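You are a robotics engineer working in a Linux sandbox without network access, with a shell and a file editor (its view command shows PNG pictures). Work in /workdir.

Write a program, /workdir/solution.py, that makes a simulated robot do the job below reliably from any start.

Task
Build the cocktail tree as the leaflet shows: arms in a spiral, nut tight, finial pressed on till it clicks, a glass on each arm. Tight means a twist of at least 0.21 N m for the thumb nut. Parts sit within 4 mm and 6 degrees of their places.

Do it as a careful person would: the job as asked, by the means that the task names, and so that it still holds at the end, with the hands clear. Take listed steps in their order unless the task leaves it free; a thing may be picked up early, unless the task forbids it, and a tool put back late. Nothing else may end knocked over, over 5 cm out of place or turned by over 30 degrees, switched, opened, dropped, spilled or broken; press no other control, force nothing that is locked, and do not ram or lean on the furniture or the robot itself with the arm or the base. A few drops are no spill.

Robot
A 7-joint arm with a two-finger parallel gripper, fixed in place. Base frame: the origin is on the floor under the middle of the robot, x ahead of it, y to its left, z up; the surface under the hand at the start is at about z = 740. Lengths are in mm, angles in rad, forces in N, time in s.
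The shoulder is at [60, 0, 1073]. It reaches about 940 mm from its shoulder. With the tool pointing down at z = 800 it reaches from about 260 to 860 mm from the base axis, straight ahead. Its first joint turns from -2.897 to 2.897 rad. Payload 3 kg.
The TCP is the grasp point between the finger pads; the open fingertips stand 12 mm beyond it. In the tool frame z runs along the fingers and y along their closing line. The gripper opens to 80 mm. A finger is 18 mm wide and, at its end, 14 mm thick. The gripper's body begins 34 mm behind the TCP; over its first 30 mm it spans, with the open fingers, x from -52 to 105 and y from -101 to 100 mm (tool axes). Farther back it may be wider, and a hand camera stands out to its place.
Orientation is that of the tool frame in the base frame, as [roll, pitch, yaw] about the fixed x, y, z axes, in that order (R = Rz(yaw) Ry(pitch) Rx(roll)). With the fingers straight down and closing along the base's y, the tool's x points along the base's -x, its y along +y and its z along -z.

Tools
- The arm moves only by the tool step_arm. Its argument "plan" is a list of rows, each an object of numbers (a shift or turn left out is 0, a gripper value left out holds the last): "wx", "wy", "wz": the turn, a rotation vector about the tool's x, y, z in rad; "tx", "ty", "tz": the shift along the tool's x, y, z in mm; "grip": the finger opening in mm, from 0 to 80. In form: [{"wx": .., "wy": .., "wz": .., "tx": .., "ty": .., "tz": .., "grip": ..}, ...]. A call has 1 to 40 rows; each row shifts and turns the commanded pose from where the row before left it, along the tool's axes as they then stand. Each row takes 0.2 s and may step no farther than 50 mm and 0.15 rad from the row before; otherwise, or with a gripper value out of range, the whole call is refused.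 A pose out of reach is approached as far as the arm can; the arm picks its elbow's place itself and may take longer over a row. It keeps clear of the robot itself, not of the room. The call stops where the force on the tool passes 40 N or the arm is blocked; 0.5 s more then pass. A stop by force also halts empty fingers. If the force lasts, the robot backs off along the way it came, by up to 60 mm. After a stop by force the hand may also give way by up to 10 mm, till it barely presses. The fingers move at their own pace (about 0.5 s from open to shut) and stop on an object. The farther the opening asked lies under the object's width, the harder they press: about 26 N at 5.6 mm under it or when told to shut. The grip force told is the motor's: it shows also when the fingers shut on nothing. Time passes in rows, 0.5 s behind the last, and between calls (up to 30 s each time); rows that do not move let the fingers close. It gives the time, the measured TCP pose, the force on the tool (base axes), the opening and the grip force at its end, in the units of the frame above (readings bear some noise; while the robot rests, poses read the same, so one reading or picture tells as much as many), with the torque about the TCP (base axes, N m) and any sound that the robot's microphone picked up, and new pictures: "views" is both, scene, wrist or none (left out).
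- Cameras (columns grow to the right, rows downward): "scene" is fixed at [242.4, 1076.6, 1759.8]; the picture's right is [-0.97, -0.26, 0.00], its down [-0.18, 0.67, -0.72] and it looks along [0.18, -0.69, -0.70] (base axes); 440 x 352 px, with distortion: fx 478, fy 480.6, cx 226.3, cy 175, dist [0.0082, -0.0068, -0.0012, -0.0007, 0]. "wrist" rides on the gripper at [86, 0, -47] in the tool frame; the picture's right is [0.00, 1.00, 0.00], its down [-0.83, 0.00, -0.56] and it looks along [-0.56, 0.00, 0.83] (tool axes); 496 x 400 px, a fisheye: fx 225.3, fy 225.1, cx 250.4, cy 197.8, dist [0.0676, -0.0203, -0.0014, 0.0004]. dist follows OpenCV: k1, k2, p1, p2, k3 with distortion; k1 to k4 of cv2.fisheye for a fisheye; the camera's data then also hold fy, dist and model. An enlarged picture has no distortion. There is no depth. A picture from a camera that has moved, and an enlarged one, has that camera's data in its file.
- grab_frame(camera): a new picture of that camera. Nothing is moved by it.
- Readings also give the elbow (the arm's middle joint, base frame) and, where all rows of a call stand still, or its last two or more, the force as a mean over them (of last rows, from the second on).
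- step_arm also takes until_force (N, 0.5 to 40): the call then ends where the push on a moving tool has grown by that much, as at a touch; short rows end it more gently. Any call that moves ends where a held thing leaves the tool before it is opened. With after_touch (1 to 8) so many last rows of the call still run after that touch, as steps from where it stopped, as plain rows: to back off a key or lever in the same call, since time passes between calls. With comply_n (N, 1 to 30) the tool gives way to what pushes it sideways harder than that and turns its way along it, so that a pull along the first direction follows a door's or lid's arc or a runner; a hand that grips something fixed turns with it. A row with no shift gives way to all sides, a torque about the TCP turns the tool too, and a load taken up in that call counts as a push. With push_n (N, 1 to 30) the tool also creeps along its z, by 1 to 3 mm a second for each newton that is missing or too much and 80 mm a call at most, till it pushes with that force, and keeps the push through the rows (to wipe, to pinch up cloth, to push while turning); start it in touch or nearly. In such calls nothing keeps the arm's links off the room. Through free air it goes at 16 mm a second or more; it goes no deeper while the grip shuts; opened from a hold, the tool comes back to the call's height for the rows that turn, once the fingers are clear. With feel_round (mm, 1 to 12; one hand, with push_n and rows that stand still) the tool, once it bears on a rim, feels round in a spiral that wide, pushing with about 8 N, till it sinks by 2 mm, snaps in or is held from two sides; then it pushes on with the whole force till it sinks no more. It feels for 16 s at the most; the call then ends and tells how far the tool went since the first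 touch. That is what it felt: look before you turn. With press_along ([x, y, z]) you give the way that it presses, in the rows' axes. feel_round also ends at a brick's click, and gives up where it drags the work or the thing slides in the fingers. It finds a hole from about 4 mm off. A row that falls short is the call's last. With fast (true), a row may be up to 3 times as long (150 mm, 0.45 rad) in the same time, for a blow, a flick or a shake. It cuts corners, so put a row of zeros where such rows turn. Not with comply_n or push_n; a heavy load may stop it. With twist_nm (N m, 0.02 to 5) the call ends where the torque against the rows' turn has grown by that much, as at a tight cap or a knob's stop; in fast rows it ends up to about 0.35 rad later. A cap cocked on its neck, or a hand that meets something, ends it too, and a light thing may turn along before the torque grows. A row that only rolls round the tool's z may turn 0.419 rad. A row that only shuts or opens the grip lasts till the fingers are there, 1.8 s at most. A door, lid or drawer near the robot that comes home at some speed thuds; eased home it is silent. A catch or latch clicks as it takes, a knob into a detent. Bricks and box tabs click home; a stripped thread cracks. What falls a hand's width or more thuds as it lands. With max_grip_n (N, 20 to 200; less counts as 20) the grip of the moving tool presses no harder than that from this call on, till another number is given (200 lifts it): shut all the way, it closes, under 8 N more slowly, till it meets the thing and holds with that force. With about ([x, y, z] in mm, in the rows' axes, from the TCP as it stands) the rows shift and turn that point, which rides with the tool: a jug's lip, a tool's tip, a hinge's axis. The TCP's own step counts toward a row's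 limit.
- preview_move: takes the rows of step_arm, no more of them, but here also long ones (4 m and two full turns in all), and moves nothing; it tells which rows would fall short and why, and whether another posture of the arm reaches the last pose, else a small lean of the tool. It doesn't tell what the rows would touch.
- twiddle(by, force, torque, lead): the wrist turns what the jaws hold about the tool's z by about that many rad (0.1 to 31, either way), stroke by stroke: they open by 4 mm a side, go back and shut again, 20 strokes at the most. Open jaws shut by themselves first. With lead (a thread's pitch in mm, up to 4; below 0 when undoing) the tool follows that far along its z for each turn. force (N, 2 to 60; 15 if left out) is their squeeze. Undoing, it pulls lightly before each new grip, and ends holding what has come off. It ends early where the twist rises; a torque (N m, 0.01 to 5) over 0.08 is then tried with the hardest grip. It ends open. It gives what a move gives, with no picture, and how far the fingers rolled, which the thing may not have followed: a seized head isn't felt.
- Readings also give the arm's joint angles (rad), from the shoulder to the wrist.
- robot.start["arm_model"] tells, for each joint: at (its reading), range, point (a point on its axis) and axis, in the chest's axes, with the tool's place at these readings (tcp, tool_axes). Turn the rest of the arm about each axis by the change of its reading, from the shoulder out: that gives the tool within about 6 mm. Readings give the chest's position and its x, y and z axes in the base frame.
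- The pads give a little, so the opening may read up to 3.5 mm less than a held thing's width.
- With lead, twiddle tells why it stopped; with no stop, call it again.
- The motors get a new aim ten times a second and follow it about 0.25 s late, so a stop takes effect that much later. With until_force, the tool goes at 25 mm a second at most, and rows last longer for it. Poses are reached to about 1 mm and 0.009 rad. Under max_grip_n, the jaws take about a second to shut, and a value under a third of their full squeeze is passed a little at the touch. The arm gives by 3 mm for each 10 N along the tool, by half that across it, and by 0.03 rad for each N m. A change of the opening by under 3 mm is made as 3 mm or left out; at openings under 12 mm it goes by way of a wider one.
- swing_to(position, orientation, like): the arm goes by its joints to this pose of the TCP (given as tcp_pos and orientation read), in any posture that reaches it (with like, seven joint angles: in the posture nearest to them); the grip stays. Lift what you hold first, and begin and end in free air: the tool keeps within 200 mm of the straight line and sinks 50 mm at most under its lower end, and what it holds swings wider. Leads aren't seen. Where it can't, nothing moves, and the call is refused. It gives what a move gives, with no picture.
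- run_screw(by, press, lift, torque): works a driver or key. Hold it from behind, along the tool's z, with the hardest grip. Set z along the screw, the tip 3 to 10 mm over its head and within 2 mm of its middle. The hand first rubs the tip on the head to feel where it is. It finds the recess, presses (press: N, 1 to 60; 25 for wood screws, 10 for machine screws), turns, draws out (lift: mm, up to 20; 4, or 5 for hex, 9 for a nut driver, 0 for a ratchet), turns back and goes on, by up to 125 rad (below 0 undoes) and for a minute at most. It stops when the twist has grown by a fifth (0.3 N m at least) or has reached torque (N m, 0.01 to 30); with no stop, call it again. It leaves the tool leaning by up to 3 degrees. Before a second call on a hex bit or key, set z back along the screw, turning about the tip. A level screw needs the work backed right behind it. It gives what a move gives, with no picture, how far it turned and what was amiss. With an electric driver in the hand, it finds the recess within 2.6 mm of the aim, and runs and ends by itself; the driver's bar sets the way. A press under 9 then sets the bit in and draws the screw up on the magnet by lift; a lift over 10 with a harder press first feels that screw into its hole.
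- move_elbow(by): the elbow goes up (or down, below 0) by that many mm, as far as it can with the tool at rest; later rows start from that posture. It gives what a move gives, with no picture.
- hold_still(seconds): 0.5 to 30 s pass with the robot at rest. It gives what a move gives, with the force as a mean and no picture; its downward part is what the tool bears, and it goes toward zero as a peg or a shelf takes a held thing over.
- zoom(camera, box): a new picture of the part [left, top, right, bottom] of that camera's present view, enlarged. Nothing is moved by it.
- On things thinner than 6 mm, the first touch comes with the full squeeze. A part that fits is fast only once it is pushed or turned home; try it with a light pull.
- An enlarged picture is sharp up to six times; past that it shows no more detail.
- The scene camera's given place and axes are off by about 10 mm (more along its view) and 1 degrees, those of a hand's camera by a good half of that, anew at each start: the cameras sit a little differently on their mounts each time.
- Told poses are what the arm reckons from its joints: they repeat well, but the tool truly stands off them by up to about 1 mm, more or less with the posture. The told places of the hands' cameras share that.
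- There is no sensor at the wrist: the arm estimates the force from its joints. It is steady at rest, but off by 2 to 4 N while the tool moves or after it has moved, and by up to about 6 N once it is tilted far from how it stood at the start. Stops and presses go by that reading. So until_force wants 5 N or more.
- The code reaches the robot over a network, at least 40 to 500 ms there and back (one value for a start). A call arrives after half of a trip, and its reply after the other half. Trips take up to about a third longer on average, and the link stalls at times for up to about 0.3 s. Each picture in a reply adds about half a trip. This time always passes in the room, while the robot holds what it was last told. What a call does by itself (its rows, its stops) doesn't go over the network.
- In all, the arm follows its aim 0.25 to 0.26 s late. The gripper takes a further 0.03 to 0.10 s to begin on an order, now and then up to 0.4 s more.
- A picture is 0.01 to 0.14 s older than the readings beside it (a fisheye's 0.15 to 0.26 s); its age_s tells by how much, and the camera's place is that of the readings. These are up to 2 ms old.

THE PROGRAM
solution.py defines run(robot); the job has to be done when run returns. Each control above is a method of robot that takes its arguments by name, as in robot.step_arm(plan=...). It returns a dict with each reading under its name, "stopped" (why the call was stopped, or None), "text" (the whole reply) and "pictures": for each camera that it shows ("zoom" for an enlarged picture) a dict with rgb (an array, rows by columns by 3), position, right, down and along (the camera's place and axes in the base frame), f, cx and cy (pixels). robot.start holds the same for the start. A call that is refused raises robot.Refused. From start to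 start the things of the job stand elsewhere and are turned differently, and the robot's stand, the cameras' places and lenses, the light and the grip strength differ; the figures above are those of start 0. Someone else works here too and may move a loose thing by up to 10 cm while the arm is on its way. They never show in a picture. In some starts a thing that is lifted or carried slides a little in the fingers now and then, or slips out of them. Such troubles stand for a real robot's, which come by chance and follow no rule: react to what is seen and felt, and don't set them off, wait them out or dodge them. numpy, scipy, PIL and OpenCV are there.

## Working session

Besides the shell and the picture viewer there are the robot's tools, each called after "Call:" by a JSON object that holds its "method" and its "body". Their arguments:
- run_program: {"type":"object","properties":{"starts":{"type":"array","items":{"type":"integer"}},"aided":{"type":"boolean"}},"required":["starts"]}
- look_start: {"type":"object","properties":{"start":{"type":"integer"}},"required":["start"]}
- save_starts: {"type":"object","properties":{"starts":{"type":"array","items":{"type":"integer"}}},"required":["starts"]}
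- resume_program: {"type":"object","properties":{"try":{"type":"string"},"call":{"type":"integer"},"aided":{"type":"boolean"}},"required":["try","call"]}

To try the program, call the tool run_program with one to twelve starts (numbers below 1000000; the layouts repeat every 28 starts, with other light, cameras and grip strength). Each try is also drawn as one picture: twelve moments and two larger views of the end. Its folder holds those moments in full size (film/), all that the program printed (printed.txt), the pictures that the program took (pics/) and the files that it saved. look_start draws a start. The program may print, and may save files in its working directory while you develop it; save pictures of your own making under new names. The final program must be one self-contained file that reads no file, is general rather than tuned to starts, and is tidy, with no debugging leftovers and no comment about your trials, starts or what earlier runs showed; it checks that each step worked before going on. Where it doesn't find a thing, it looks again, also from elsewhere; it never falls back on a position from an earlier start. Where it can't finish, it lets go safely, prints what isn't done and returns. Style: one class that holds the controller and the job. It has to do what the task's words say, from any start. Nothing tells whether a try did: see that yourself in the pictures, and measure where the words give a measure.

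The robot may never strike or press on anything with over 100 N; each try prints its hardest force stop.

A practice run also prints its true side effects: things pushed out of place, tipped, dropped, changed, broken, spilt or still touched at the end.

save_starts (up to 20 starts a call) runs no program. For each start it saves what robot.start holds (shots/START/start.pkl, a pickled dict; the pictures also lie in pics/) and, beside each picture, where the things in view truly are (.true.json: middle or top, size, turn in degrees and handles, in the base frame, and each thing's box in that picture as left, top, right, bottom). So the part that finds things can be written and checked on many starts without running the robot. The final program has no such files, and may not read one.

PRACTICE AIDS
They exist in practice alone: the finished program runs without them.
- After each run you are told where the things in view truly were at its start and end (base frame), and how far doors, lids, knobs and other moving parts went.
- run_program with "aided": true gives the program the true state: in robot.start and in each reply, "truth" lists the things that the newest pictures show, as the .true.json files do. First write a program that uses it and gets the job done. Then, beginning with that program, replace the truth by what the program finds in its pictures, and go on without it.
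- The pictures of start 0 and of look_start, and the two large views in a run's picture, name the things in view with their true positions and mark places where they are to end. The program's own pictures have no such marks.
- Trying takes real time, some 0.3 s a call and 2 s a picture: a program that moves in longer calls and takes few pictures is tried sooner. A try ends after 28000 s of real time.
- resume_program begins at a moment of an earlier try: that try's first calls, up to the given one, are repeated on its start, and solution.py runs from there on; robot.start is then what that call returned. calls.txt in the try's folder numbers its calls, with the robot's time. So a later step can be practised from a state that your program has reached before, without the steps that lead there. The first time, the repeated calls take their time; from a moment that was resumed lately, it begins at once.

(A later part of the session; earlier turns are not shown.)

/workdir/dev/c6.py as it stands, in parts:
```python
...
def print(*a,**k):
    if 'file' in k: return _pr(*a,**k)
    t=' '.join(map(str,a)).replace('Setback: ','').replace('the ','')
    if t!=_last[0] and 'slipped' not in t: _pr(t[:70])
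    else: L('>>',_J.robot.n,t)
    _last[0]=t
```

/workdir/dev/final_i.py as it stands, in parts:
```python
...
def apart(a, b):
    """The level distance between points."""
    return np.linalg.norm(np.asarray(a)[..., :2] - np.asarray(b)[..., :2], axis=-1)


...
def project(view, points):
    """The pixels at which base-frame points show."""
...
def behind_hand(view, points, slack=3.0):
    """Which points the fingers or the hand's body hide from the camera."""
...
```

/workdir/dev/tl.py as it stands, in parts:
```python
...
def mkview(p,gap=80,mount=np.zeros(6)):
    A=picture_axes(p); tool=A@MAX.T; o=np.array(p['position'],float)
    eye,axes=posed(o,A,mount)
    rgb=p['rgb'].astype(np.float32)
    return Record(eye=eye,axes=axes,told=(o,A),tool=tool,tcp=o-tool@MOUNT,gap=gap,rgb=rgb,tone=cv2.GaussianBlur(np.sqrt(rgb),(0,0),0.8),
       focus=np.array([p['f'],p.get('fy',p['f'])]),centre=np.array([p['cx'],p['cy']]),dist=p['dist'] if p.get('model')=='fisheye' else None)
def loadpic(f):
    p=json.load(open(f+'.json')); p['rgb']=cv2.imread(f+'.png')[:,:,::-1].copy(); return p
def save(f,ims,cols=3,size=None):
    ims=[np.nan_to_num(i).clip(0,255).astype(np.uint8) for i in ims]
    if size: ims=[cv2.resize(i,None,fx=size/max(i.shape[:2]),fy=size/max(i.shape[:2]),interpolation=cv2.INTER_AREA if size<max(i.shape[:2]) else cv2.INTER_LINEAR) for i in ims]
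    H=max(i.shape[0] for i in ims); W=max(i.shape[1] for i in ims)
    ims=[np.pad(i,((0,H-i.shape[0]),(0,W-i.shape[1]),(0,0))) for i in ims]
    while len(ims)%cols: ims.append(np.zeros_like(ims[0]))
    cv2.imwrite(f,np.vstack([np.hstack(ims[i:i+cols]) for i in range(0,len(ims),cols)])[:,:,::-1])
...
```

```bash
cd /workdir; python3 - <<'EOF'
from PIL import Image, ImageDraw
import glob
st=[2884,2885,2886,2887,2888,2889,2891,2892,2893]
W=Image.new('RGB',(3*480,3*400))
for i,s in enumerate(st):
    f=sorted(glob.glob(f'runs/068_start{s}/film/*.png'))[-1]
    im=Image.open(f).convert('RGB')
    import numpy as np
    a=np.asarray(im).astype(int)
    m=(a[...,0]>150)&(a[...,0]-a[...,1]>75)&(a[...,0]-a[...,2]>95)
    ys,xs=np.nonzero(m)
    cx,cy=(int(np.median(xs)),int(np.median(ys))+35) if len(xs) else (220,176)
    c=im.crop((cx-72,cy-60,cx+72,cy+60)).resize((480,400),Image.LANCZOS)
    ImageDraw.Draw(c).text((5,5),str(s),fill=(255,255,0))
    W.paste(c,(i%3*480,i//3*400))
W.save('v/ends068.png')
EOF
```

```text
(no output)
```

View /workdir/v/ends068.png

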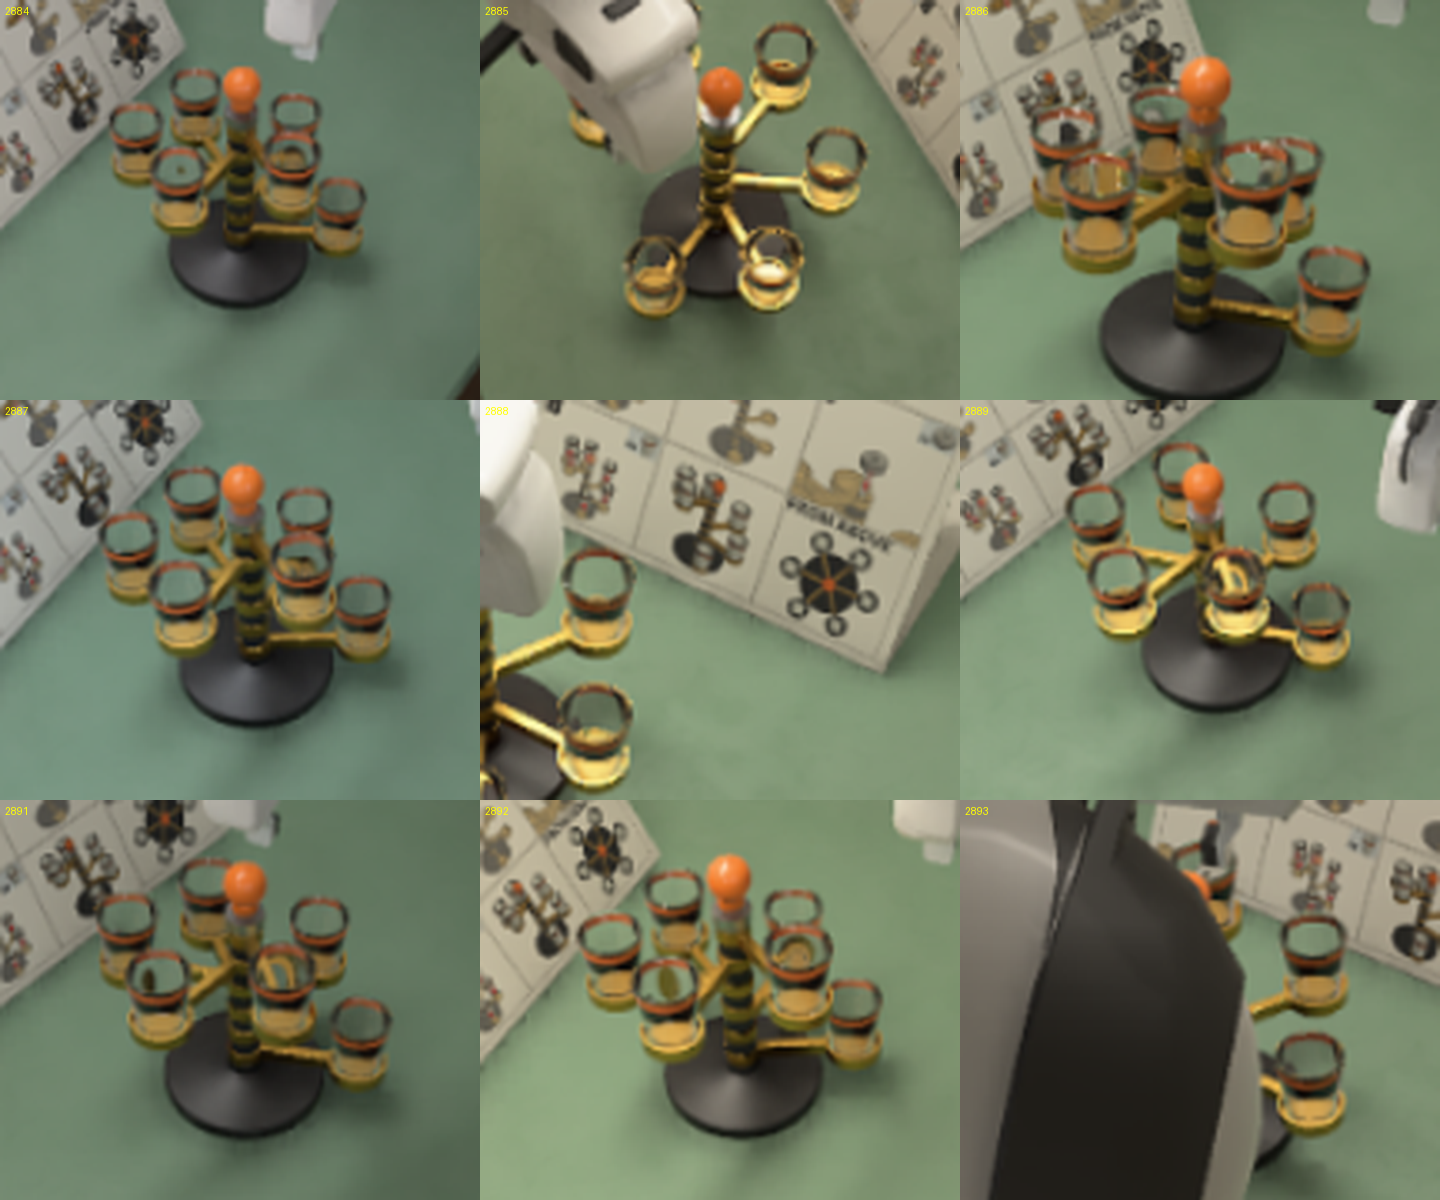

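```bash
cd /workdir; cat dev/tl.py | head -40; python3 - <<'EOF'
from PIL import Image, ImageDraw
W=Image.new('RGB',(1500,400))
for i,s in enumerate([2885,2888,2893]):
    im=Image.open(f'runs/068_start{s}/film.png').convert('RGB').crop((710,600,1210,1000))
    ImageDraw.Draw(im).text((5,5),str(s),fill=(255,255,255))
    W.paste(im,(i*500,0))
W.save('v/ends068b.png')
EOF
cat > /tmp/g.py <<'EOF'
exec(open('/workdir/dev/rp.py').read())
from PIL import Image, ImageDraw
fs=sorted(f[:-5] for f in glob.glob('/workdir/runs/068_start2890/pics/*_wrist.json') if not f.endswith('true.json'))
print(len(fs))
P=np.array([675,-283,762.])
tiles=[]
for f in fs[-22:]:
    v=mkview(loadpic(f),80,np.zeros(6))
    px=project(v,P[None])[0]
    d=apart(P,v.eye)
    print(os.path.basename(f),v.eye.round(),px.round(),round(float(d)),bool(behind_hand(v,P[None])[0]))
    if np.all(np.isfinite(px)) and 0<px[0]<496 and 0<px[1]<400 and d<420:
        im=Image.fromarray(v.rgb.astype(np.uint8)).crop((int(px[0])-40,int(px[1])-40,int(px[0])+40,int(px[1])+40)).resize((320,320),Image.BICUBIC)
        ImageDraw.Draw(im).text((3,3),os.path.basename(f)+f' d{d:.0f}',fill=(255,255,0)); tiles.append(im)
W=Image.new('RGB',(320*4,320*2))
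for i,t in enumerate(tiles[:8]): W.paste(t,(i%4*320,i//4*320))
W.save('/workdir/v/lost.png')
EOF
python3 /tmp/g.py
```

```text
import sys,glob,json,pickle,os
for _f in ('a_geom','b_fit','c_map'): exec(open(f'/workdir/src/{_f}.py').read())
np.set_printoptions(suppress=True,precision=2,linewidth=200)
MOUNT=np.array([85.8,0,-47.05]); MAX=np.array([[0,1,0],[-.82705,0,-.56213],[-.56213,0,.82705]]).T
def mkview(p,gap=80,mount=np.zeros(6)):
    A=picture_axes(p); tool=A@MAX.T; o=np.array(p['position'],float)
    eye,axes=posed(o,A,mount)
    rgb=p['rgb'].astype(np.float32)
    return Record(eye=eye,axes=axes,told=(o,A),tool=tool,tcp=o-tool@MOUNT,gap=gap,rgb=rgb,tone=cv2.GaussianBlur(np.sqrt(rgb),(0,0),0.8),
       focus=np.array([p['f'],p.get('fy',p['f'])]),centre=np.array([p['cx'],p['cy']]),dist=p['dist'] if p.get('model')=='fisheye' else None)
def loadpic(f):
    p=json.load(open(f+'.json')); p['rgb']=cv2.imread(f+'.png')[:,:,::-1].copy(); return p
def save(f,ims,cols=3,size=None):
    ims=[np.nan_to_num(i).clip(0,255).astype(np.uint8) for i in ims]
    if size: ims=[cv2.resize(i,None,fx=size/max(i.shape[:2]),fy=size/max(i.shape[:2]),interpolation=cv2.INTER_AREA if size<max(i.shape[:2]) else cv2.INTER_LINEAR) for i in ims]
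    H=max(i.shape[0] for i in ims); W=max(i.shape[1] for i in ims)
    ims=[np.pad(i,((0,H-i.shape[0]),(0,W-i.shape[1]),(0,0))) for i in ims]
    while len(ims)%cols: ims.append(np.zeros_like(ims[0]))
    cv2.imwrite(f,np.vstack([np.hstack(ims[i:i+cols]) for i in range(0,len(ims),cols)])[:,:,::-1])
def draw(view,items,text='',crop=False,size=400):
    im=view.rgb.astype(np.uint8).copy(); P=[]
    for outline,o,A in items:
        e=seen_edges(view,outline,o,A); P.append(project(view,o+e[:,:3]@A.T))
    P=np.vstack(P) if P else np.zeros((0,2))
    k=size/max(im.shape[:2]); off=np.zeros(2)
    if crop and len(P):
        lo,hi=P.min(0),P.max(0); h=(hi-lo).max()*.65+5; off=(lo+hi)/2-h; k=size/2/h
    im=cv2.warpAffine(im,np.array([[k,0,-off[0]*k],[0,k,-off[1]*k]]),(size,size),flags=cv2.INTER_CUBIC)
    for p in (P-off)*k: cv2.circle(im,(int(p[0]*16),int(p[1]*16)),14,(0,255,255),-1,cv2.LINE_AA,4)
    cv2.putText(im,text,(3,14),0,.45,(255,255,0),1); return im
def loaddata(d):
    D=pickle.load(open(d+'/data.pkl','rb'))
    for k,v in list(D.items()):
            v=Record(**v); v.rgb=v.rgb.astype(np.float32); v.tone=cv2.GaussianBlur(np.sqrt(v.rgb),(0,0),0.8); D[k]=v
    return D
def rect(v,O,u,w,half,n=500,grid=5):
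    O,u,w=map(lambda a:np.array(a,float),(O,u,w))
    g=(np.arange(n)-(n-1)/2)*2*half/n
    U,W=np.meshgrid(g,-g); im=np.nan_to_num(sample(v.rgb,project(v,O+U[...,None]*u+W[...,None]*w))).astype(np.uint8)
190
826_wrist [ 284.   62. 1121.] [159. 335.] 522 False
828_wrist [ 633.  -43. 1121.] [373.  60.] 244 False
831_wrist [ 452.   82. 1121.] [88. -1.] 428 False
833_wrist [ 418.  -38. 1122.] [405. 225.] 355 False
835_wrist [ 611.  310. 1120.] [148. -94.] 596 False
837_wrist [ 445. -326. 1120.] [377.  78.] 234 False
839_wrist [ 633.  215. 1121.] [25. 94.] 500 False
841_wrist [ 537. -309. 1119.] [324. 175.] 141 False
844_wrist [ 349.  385. 1122.] [ 64. 317.] 743 False
846_wrist [ 177. -252. 1118.] [290. 345.] 499 False
848_wrist [ 282.   61. 1120.] [158. 335.] 522 False
850_wrist [ 632.  -44. 1121.] [373.  59.] 243 False
853_wrist [ 451.   81. 1121.] [88. -3.] 427 False
855_wrist [ 418.  -39. 1122.] [404. 226.] 354 False
857_wrist [ 609.  310. 1120.] [149. -95.] 596 False
859_wrist [ 444. -326. 1121.] [377.  77.] 235 False
861_wrist [ 632.  215. 1119.] [26. 95.] 500 False
863_wrist [ 536. -309. 1120.] [325. 174.] 141 False
865_wrist [ 349.  386. 1120.] [ 66. 319.] 744 False
867_wrist [ 176. -252. 1121.] [292. 344.] 500 False
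869_wrist [ 282.   61. 1121.] [159. 334.] 522 True
871_wrist [ 632.  -44. 1120.] [372.  58.] 243 False
```

View /workdir/v/ends068b.png

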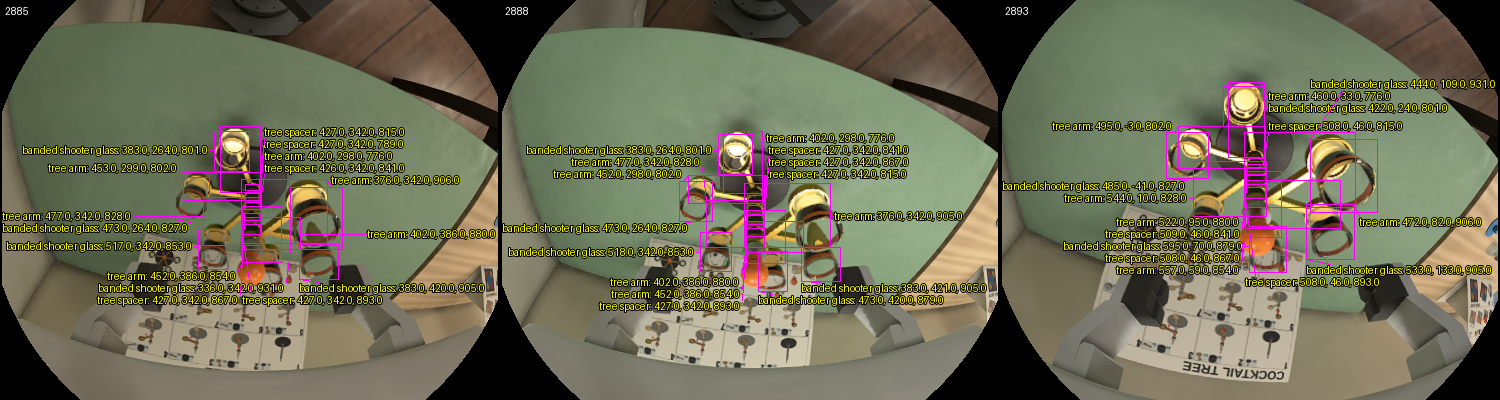

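View /workdir/v/lost.png

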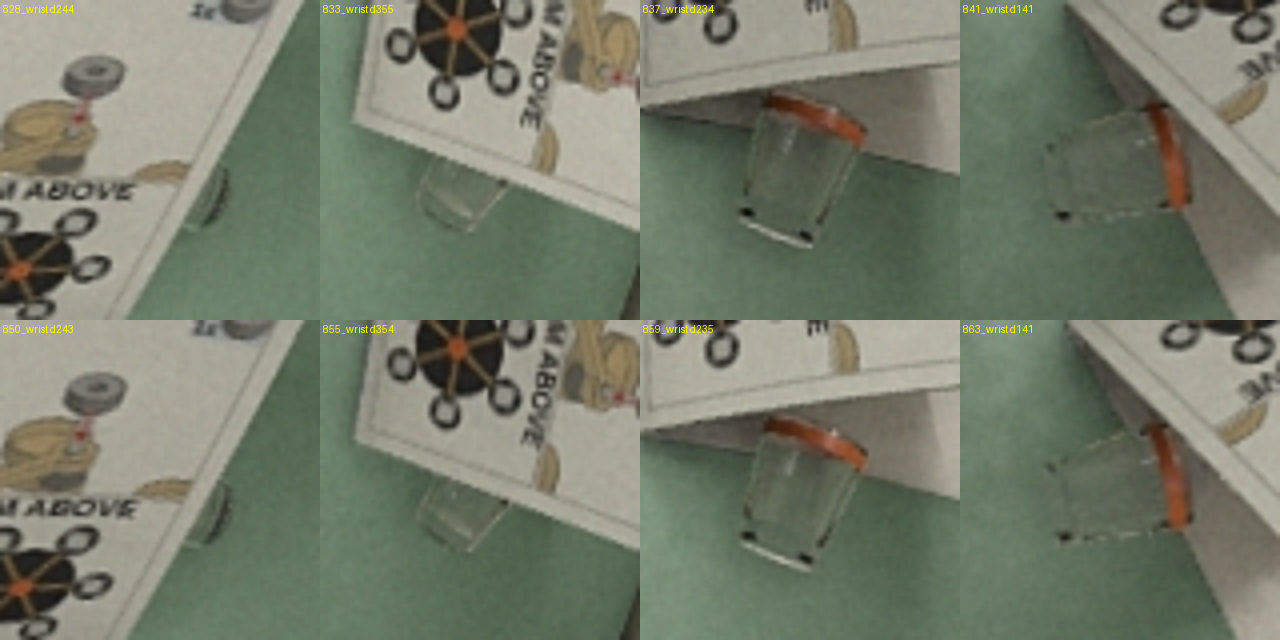

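```bash
cd /workdir; cmp solution.py runs/068_start2893/solution.py && echo "delivered file = tested file"; grep -n "NUT_TIGHT\b" solution.py | head -3; grep -c "" solution.py; grep -n "^import\|^from" solution.py; grep -h Setback runs/068_*/printed.txt | sort | uniq -c; grep -l slipped runs/068_*/printed.txt | wc -l
python3 - <<'EOF'
from PIL import Image, ImageDraw
import glob
W=Image.new('RGB',(1500,800))
for i,s in enumerate([2885,2888,2893]):
    d=f'runs/068_start{s}'
    f=sorted(glob.glob(d+'/pics/*_wrist.png'),key=lambda f:int(f.split('/')[-1].split('_')[0]))[-1]
    im=Image.open(f).convert('RGB'); ImageDraw.Draw(im).text((5,5),f'{s} {f.split("/")[-1]}',fill=(255,255,255)); W.paste(im,(i*500,0))
    im=Image.open(d+'/film.png').convert('RGB').crop((860,660,1090,890)).resize((400,400),Image.LANCZOS); W.paste(im,(i*500,400))
W.save('v/ends068c.png')
EOF
python3 - <<'EOF'
import numpy as np
# end positions as reported by the run: pole (from spacers), arms (x,y,z,turn), glasses (x,y,z)
R={2884:((508,-25),[(460,-37,776,-165),(495,-73,802,-105),(544,-60,828,-45),(557,-12,854,14),(522,24,880,74),(473,11,906,134)]),
2885:((427,342),[(402,298,776,-120),(453,299,802,-59),(477,342,828,0),(452,386,854,60),(402,386,880,119),(376,342,906,180)]),
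2886:((544,81),[(495,68,776,-165),(530,33,802,-105),(579,46,828,-45),(593,94,854,14),(558,130,880,74),(508,117,906,134)]),
2887:((542,-277),[(498,-252,776,150),(498,-302,802,-150),(542,-327,828,-90),(586,-302,854,-30),(586,-252,880,29),(542,-226,906,89)]),
2888:((427,342),[(402,298,776,-120),(452,298,802,-60),(477,342,828,0),(452,386,854,59),(402,386,880,119),(376,342,905,179)]),
2889:((427,442),[(402,398,776,-120),(452,398,802,-60),(477,442,828,0),(452,486,854,60),(402,486,880,119),(376,442,906,180)]),
2891:((473,10),[(424,-3,776,-165),(460,-38,802,-105),(509,-25,828,-45),(522,23,854,14),(487,59,880,73),(438,47,906,134)]),
2892:((477,342),[(452,298,776,-120),(502,298,802,-60),(527,342,828,0),(502,386,854,60),(452,386,880,119),(426,342,906,180)]),
2893:((508,46),[(460,33,776,-165),(495,-3,802,-105),(544,10,828,-45),(557,59,854,15),(522,95,880,74),(472,82,906,135)])}
for s,(p,A) in R.items():
    A=np.array(A,float); t=A[0,3]+60*np.arange(6); r=np.radians(t)
    want=np.c_[p[0]+50.3*np.cos(r),p[1]+50.3*np.sin(r),776+26*np.arange(6)]
    print(s,'arm off mm %.1f'%np.linalg.norm(A[:,:3]-want,axis=1).max(),'deg %.0f'%np.abs((A[:,3]-t+180)%360-180).max())
EOF
```

```text
delivered file = tested file
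38:TIERS, THREAD_PITCH, NUT_TIGHT, NUT_TORQUE, FINIAL_HOME = 6, 1.25, 0.21, 0.33, 213.9
1707:        tight = any(self.twist_stood() >= NUT_TIGHT for _ in range(3))
1896
7:from itertools import product
8:from types import SimpleNamespace as Record
10:import cv2
11:import numpy as np
12:from scipy import ndimage
13:from scipy.optimize import least_squares
14:from scipy.spatial.transform import Rotation
     14 Setback: no glass is in sight.
      3 Setback: the arm slipped out of the fingers.
      4 Setback: the arm was stopped on its way.
      3 Setback: the glass slipped out of the fingers.
      2 Setback: the nut caught on the stud.
      1 Setback: the nut slipped out of the fingers.
      2 Setback: the spacer is no longer there.
4
2884 arm off mm 1.2 deg 1
2885 arm off mm 1.0 deg 1
2886 arm off mm 1.1 deg 1
2887 arm off mm 0.7 deg 1
2888 arm off mm 1.2 deg 1
2889 arm off mm 0.7 deg 1
2891 arm off mm 1.5 deg 2
2892 arm off mm 0.7 deg 1
2893 arm off mm 1.1 deg 1
```

View /workdir/v/ends068c.png

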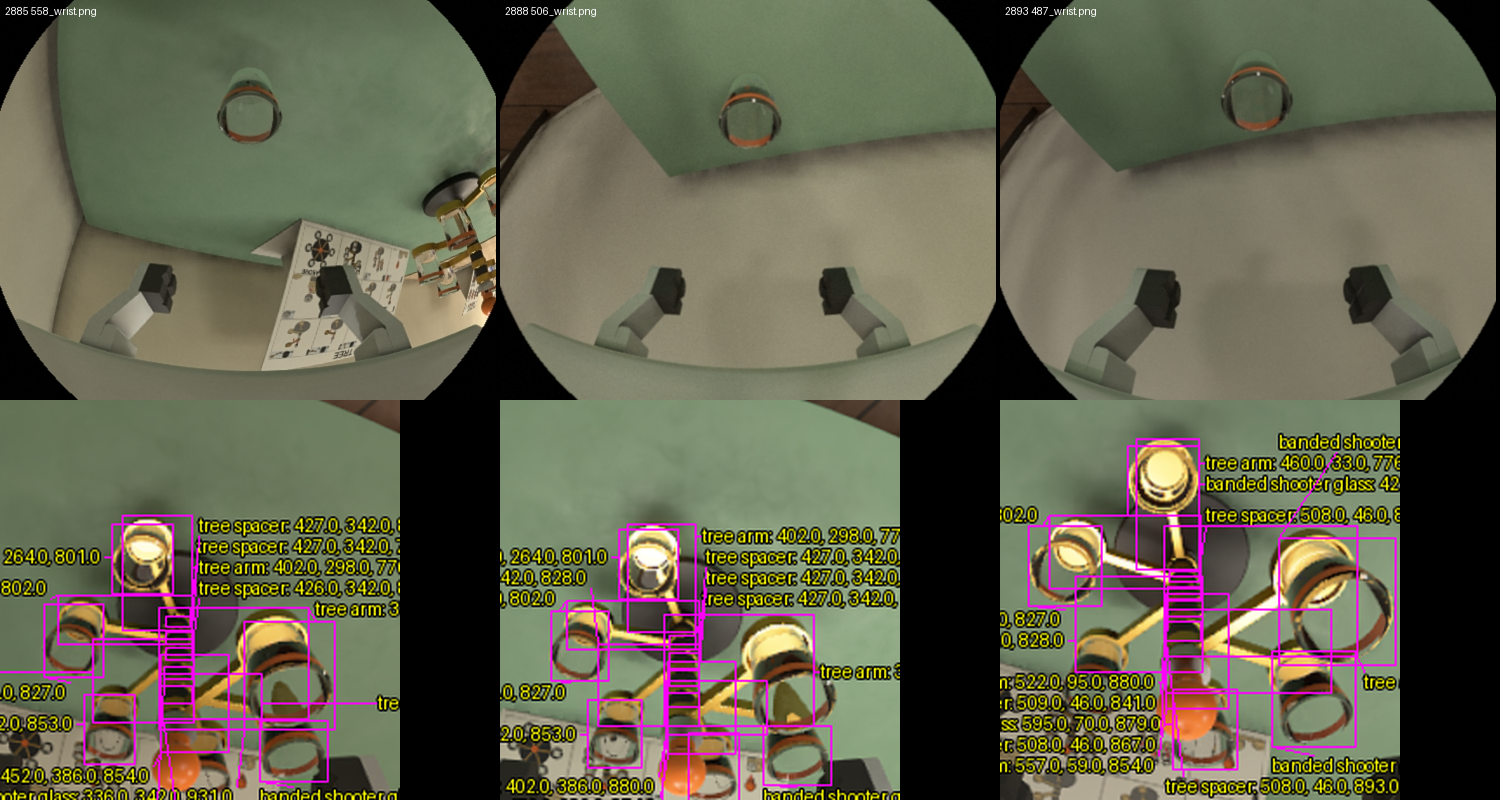

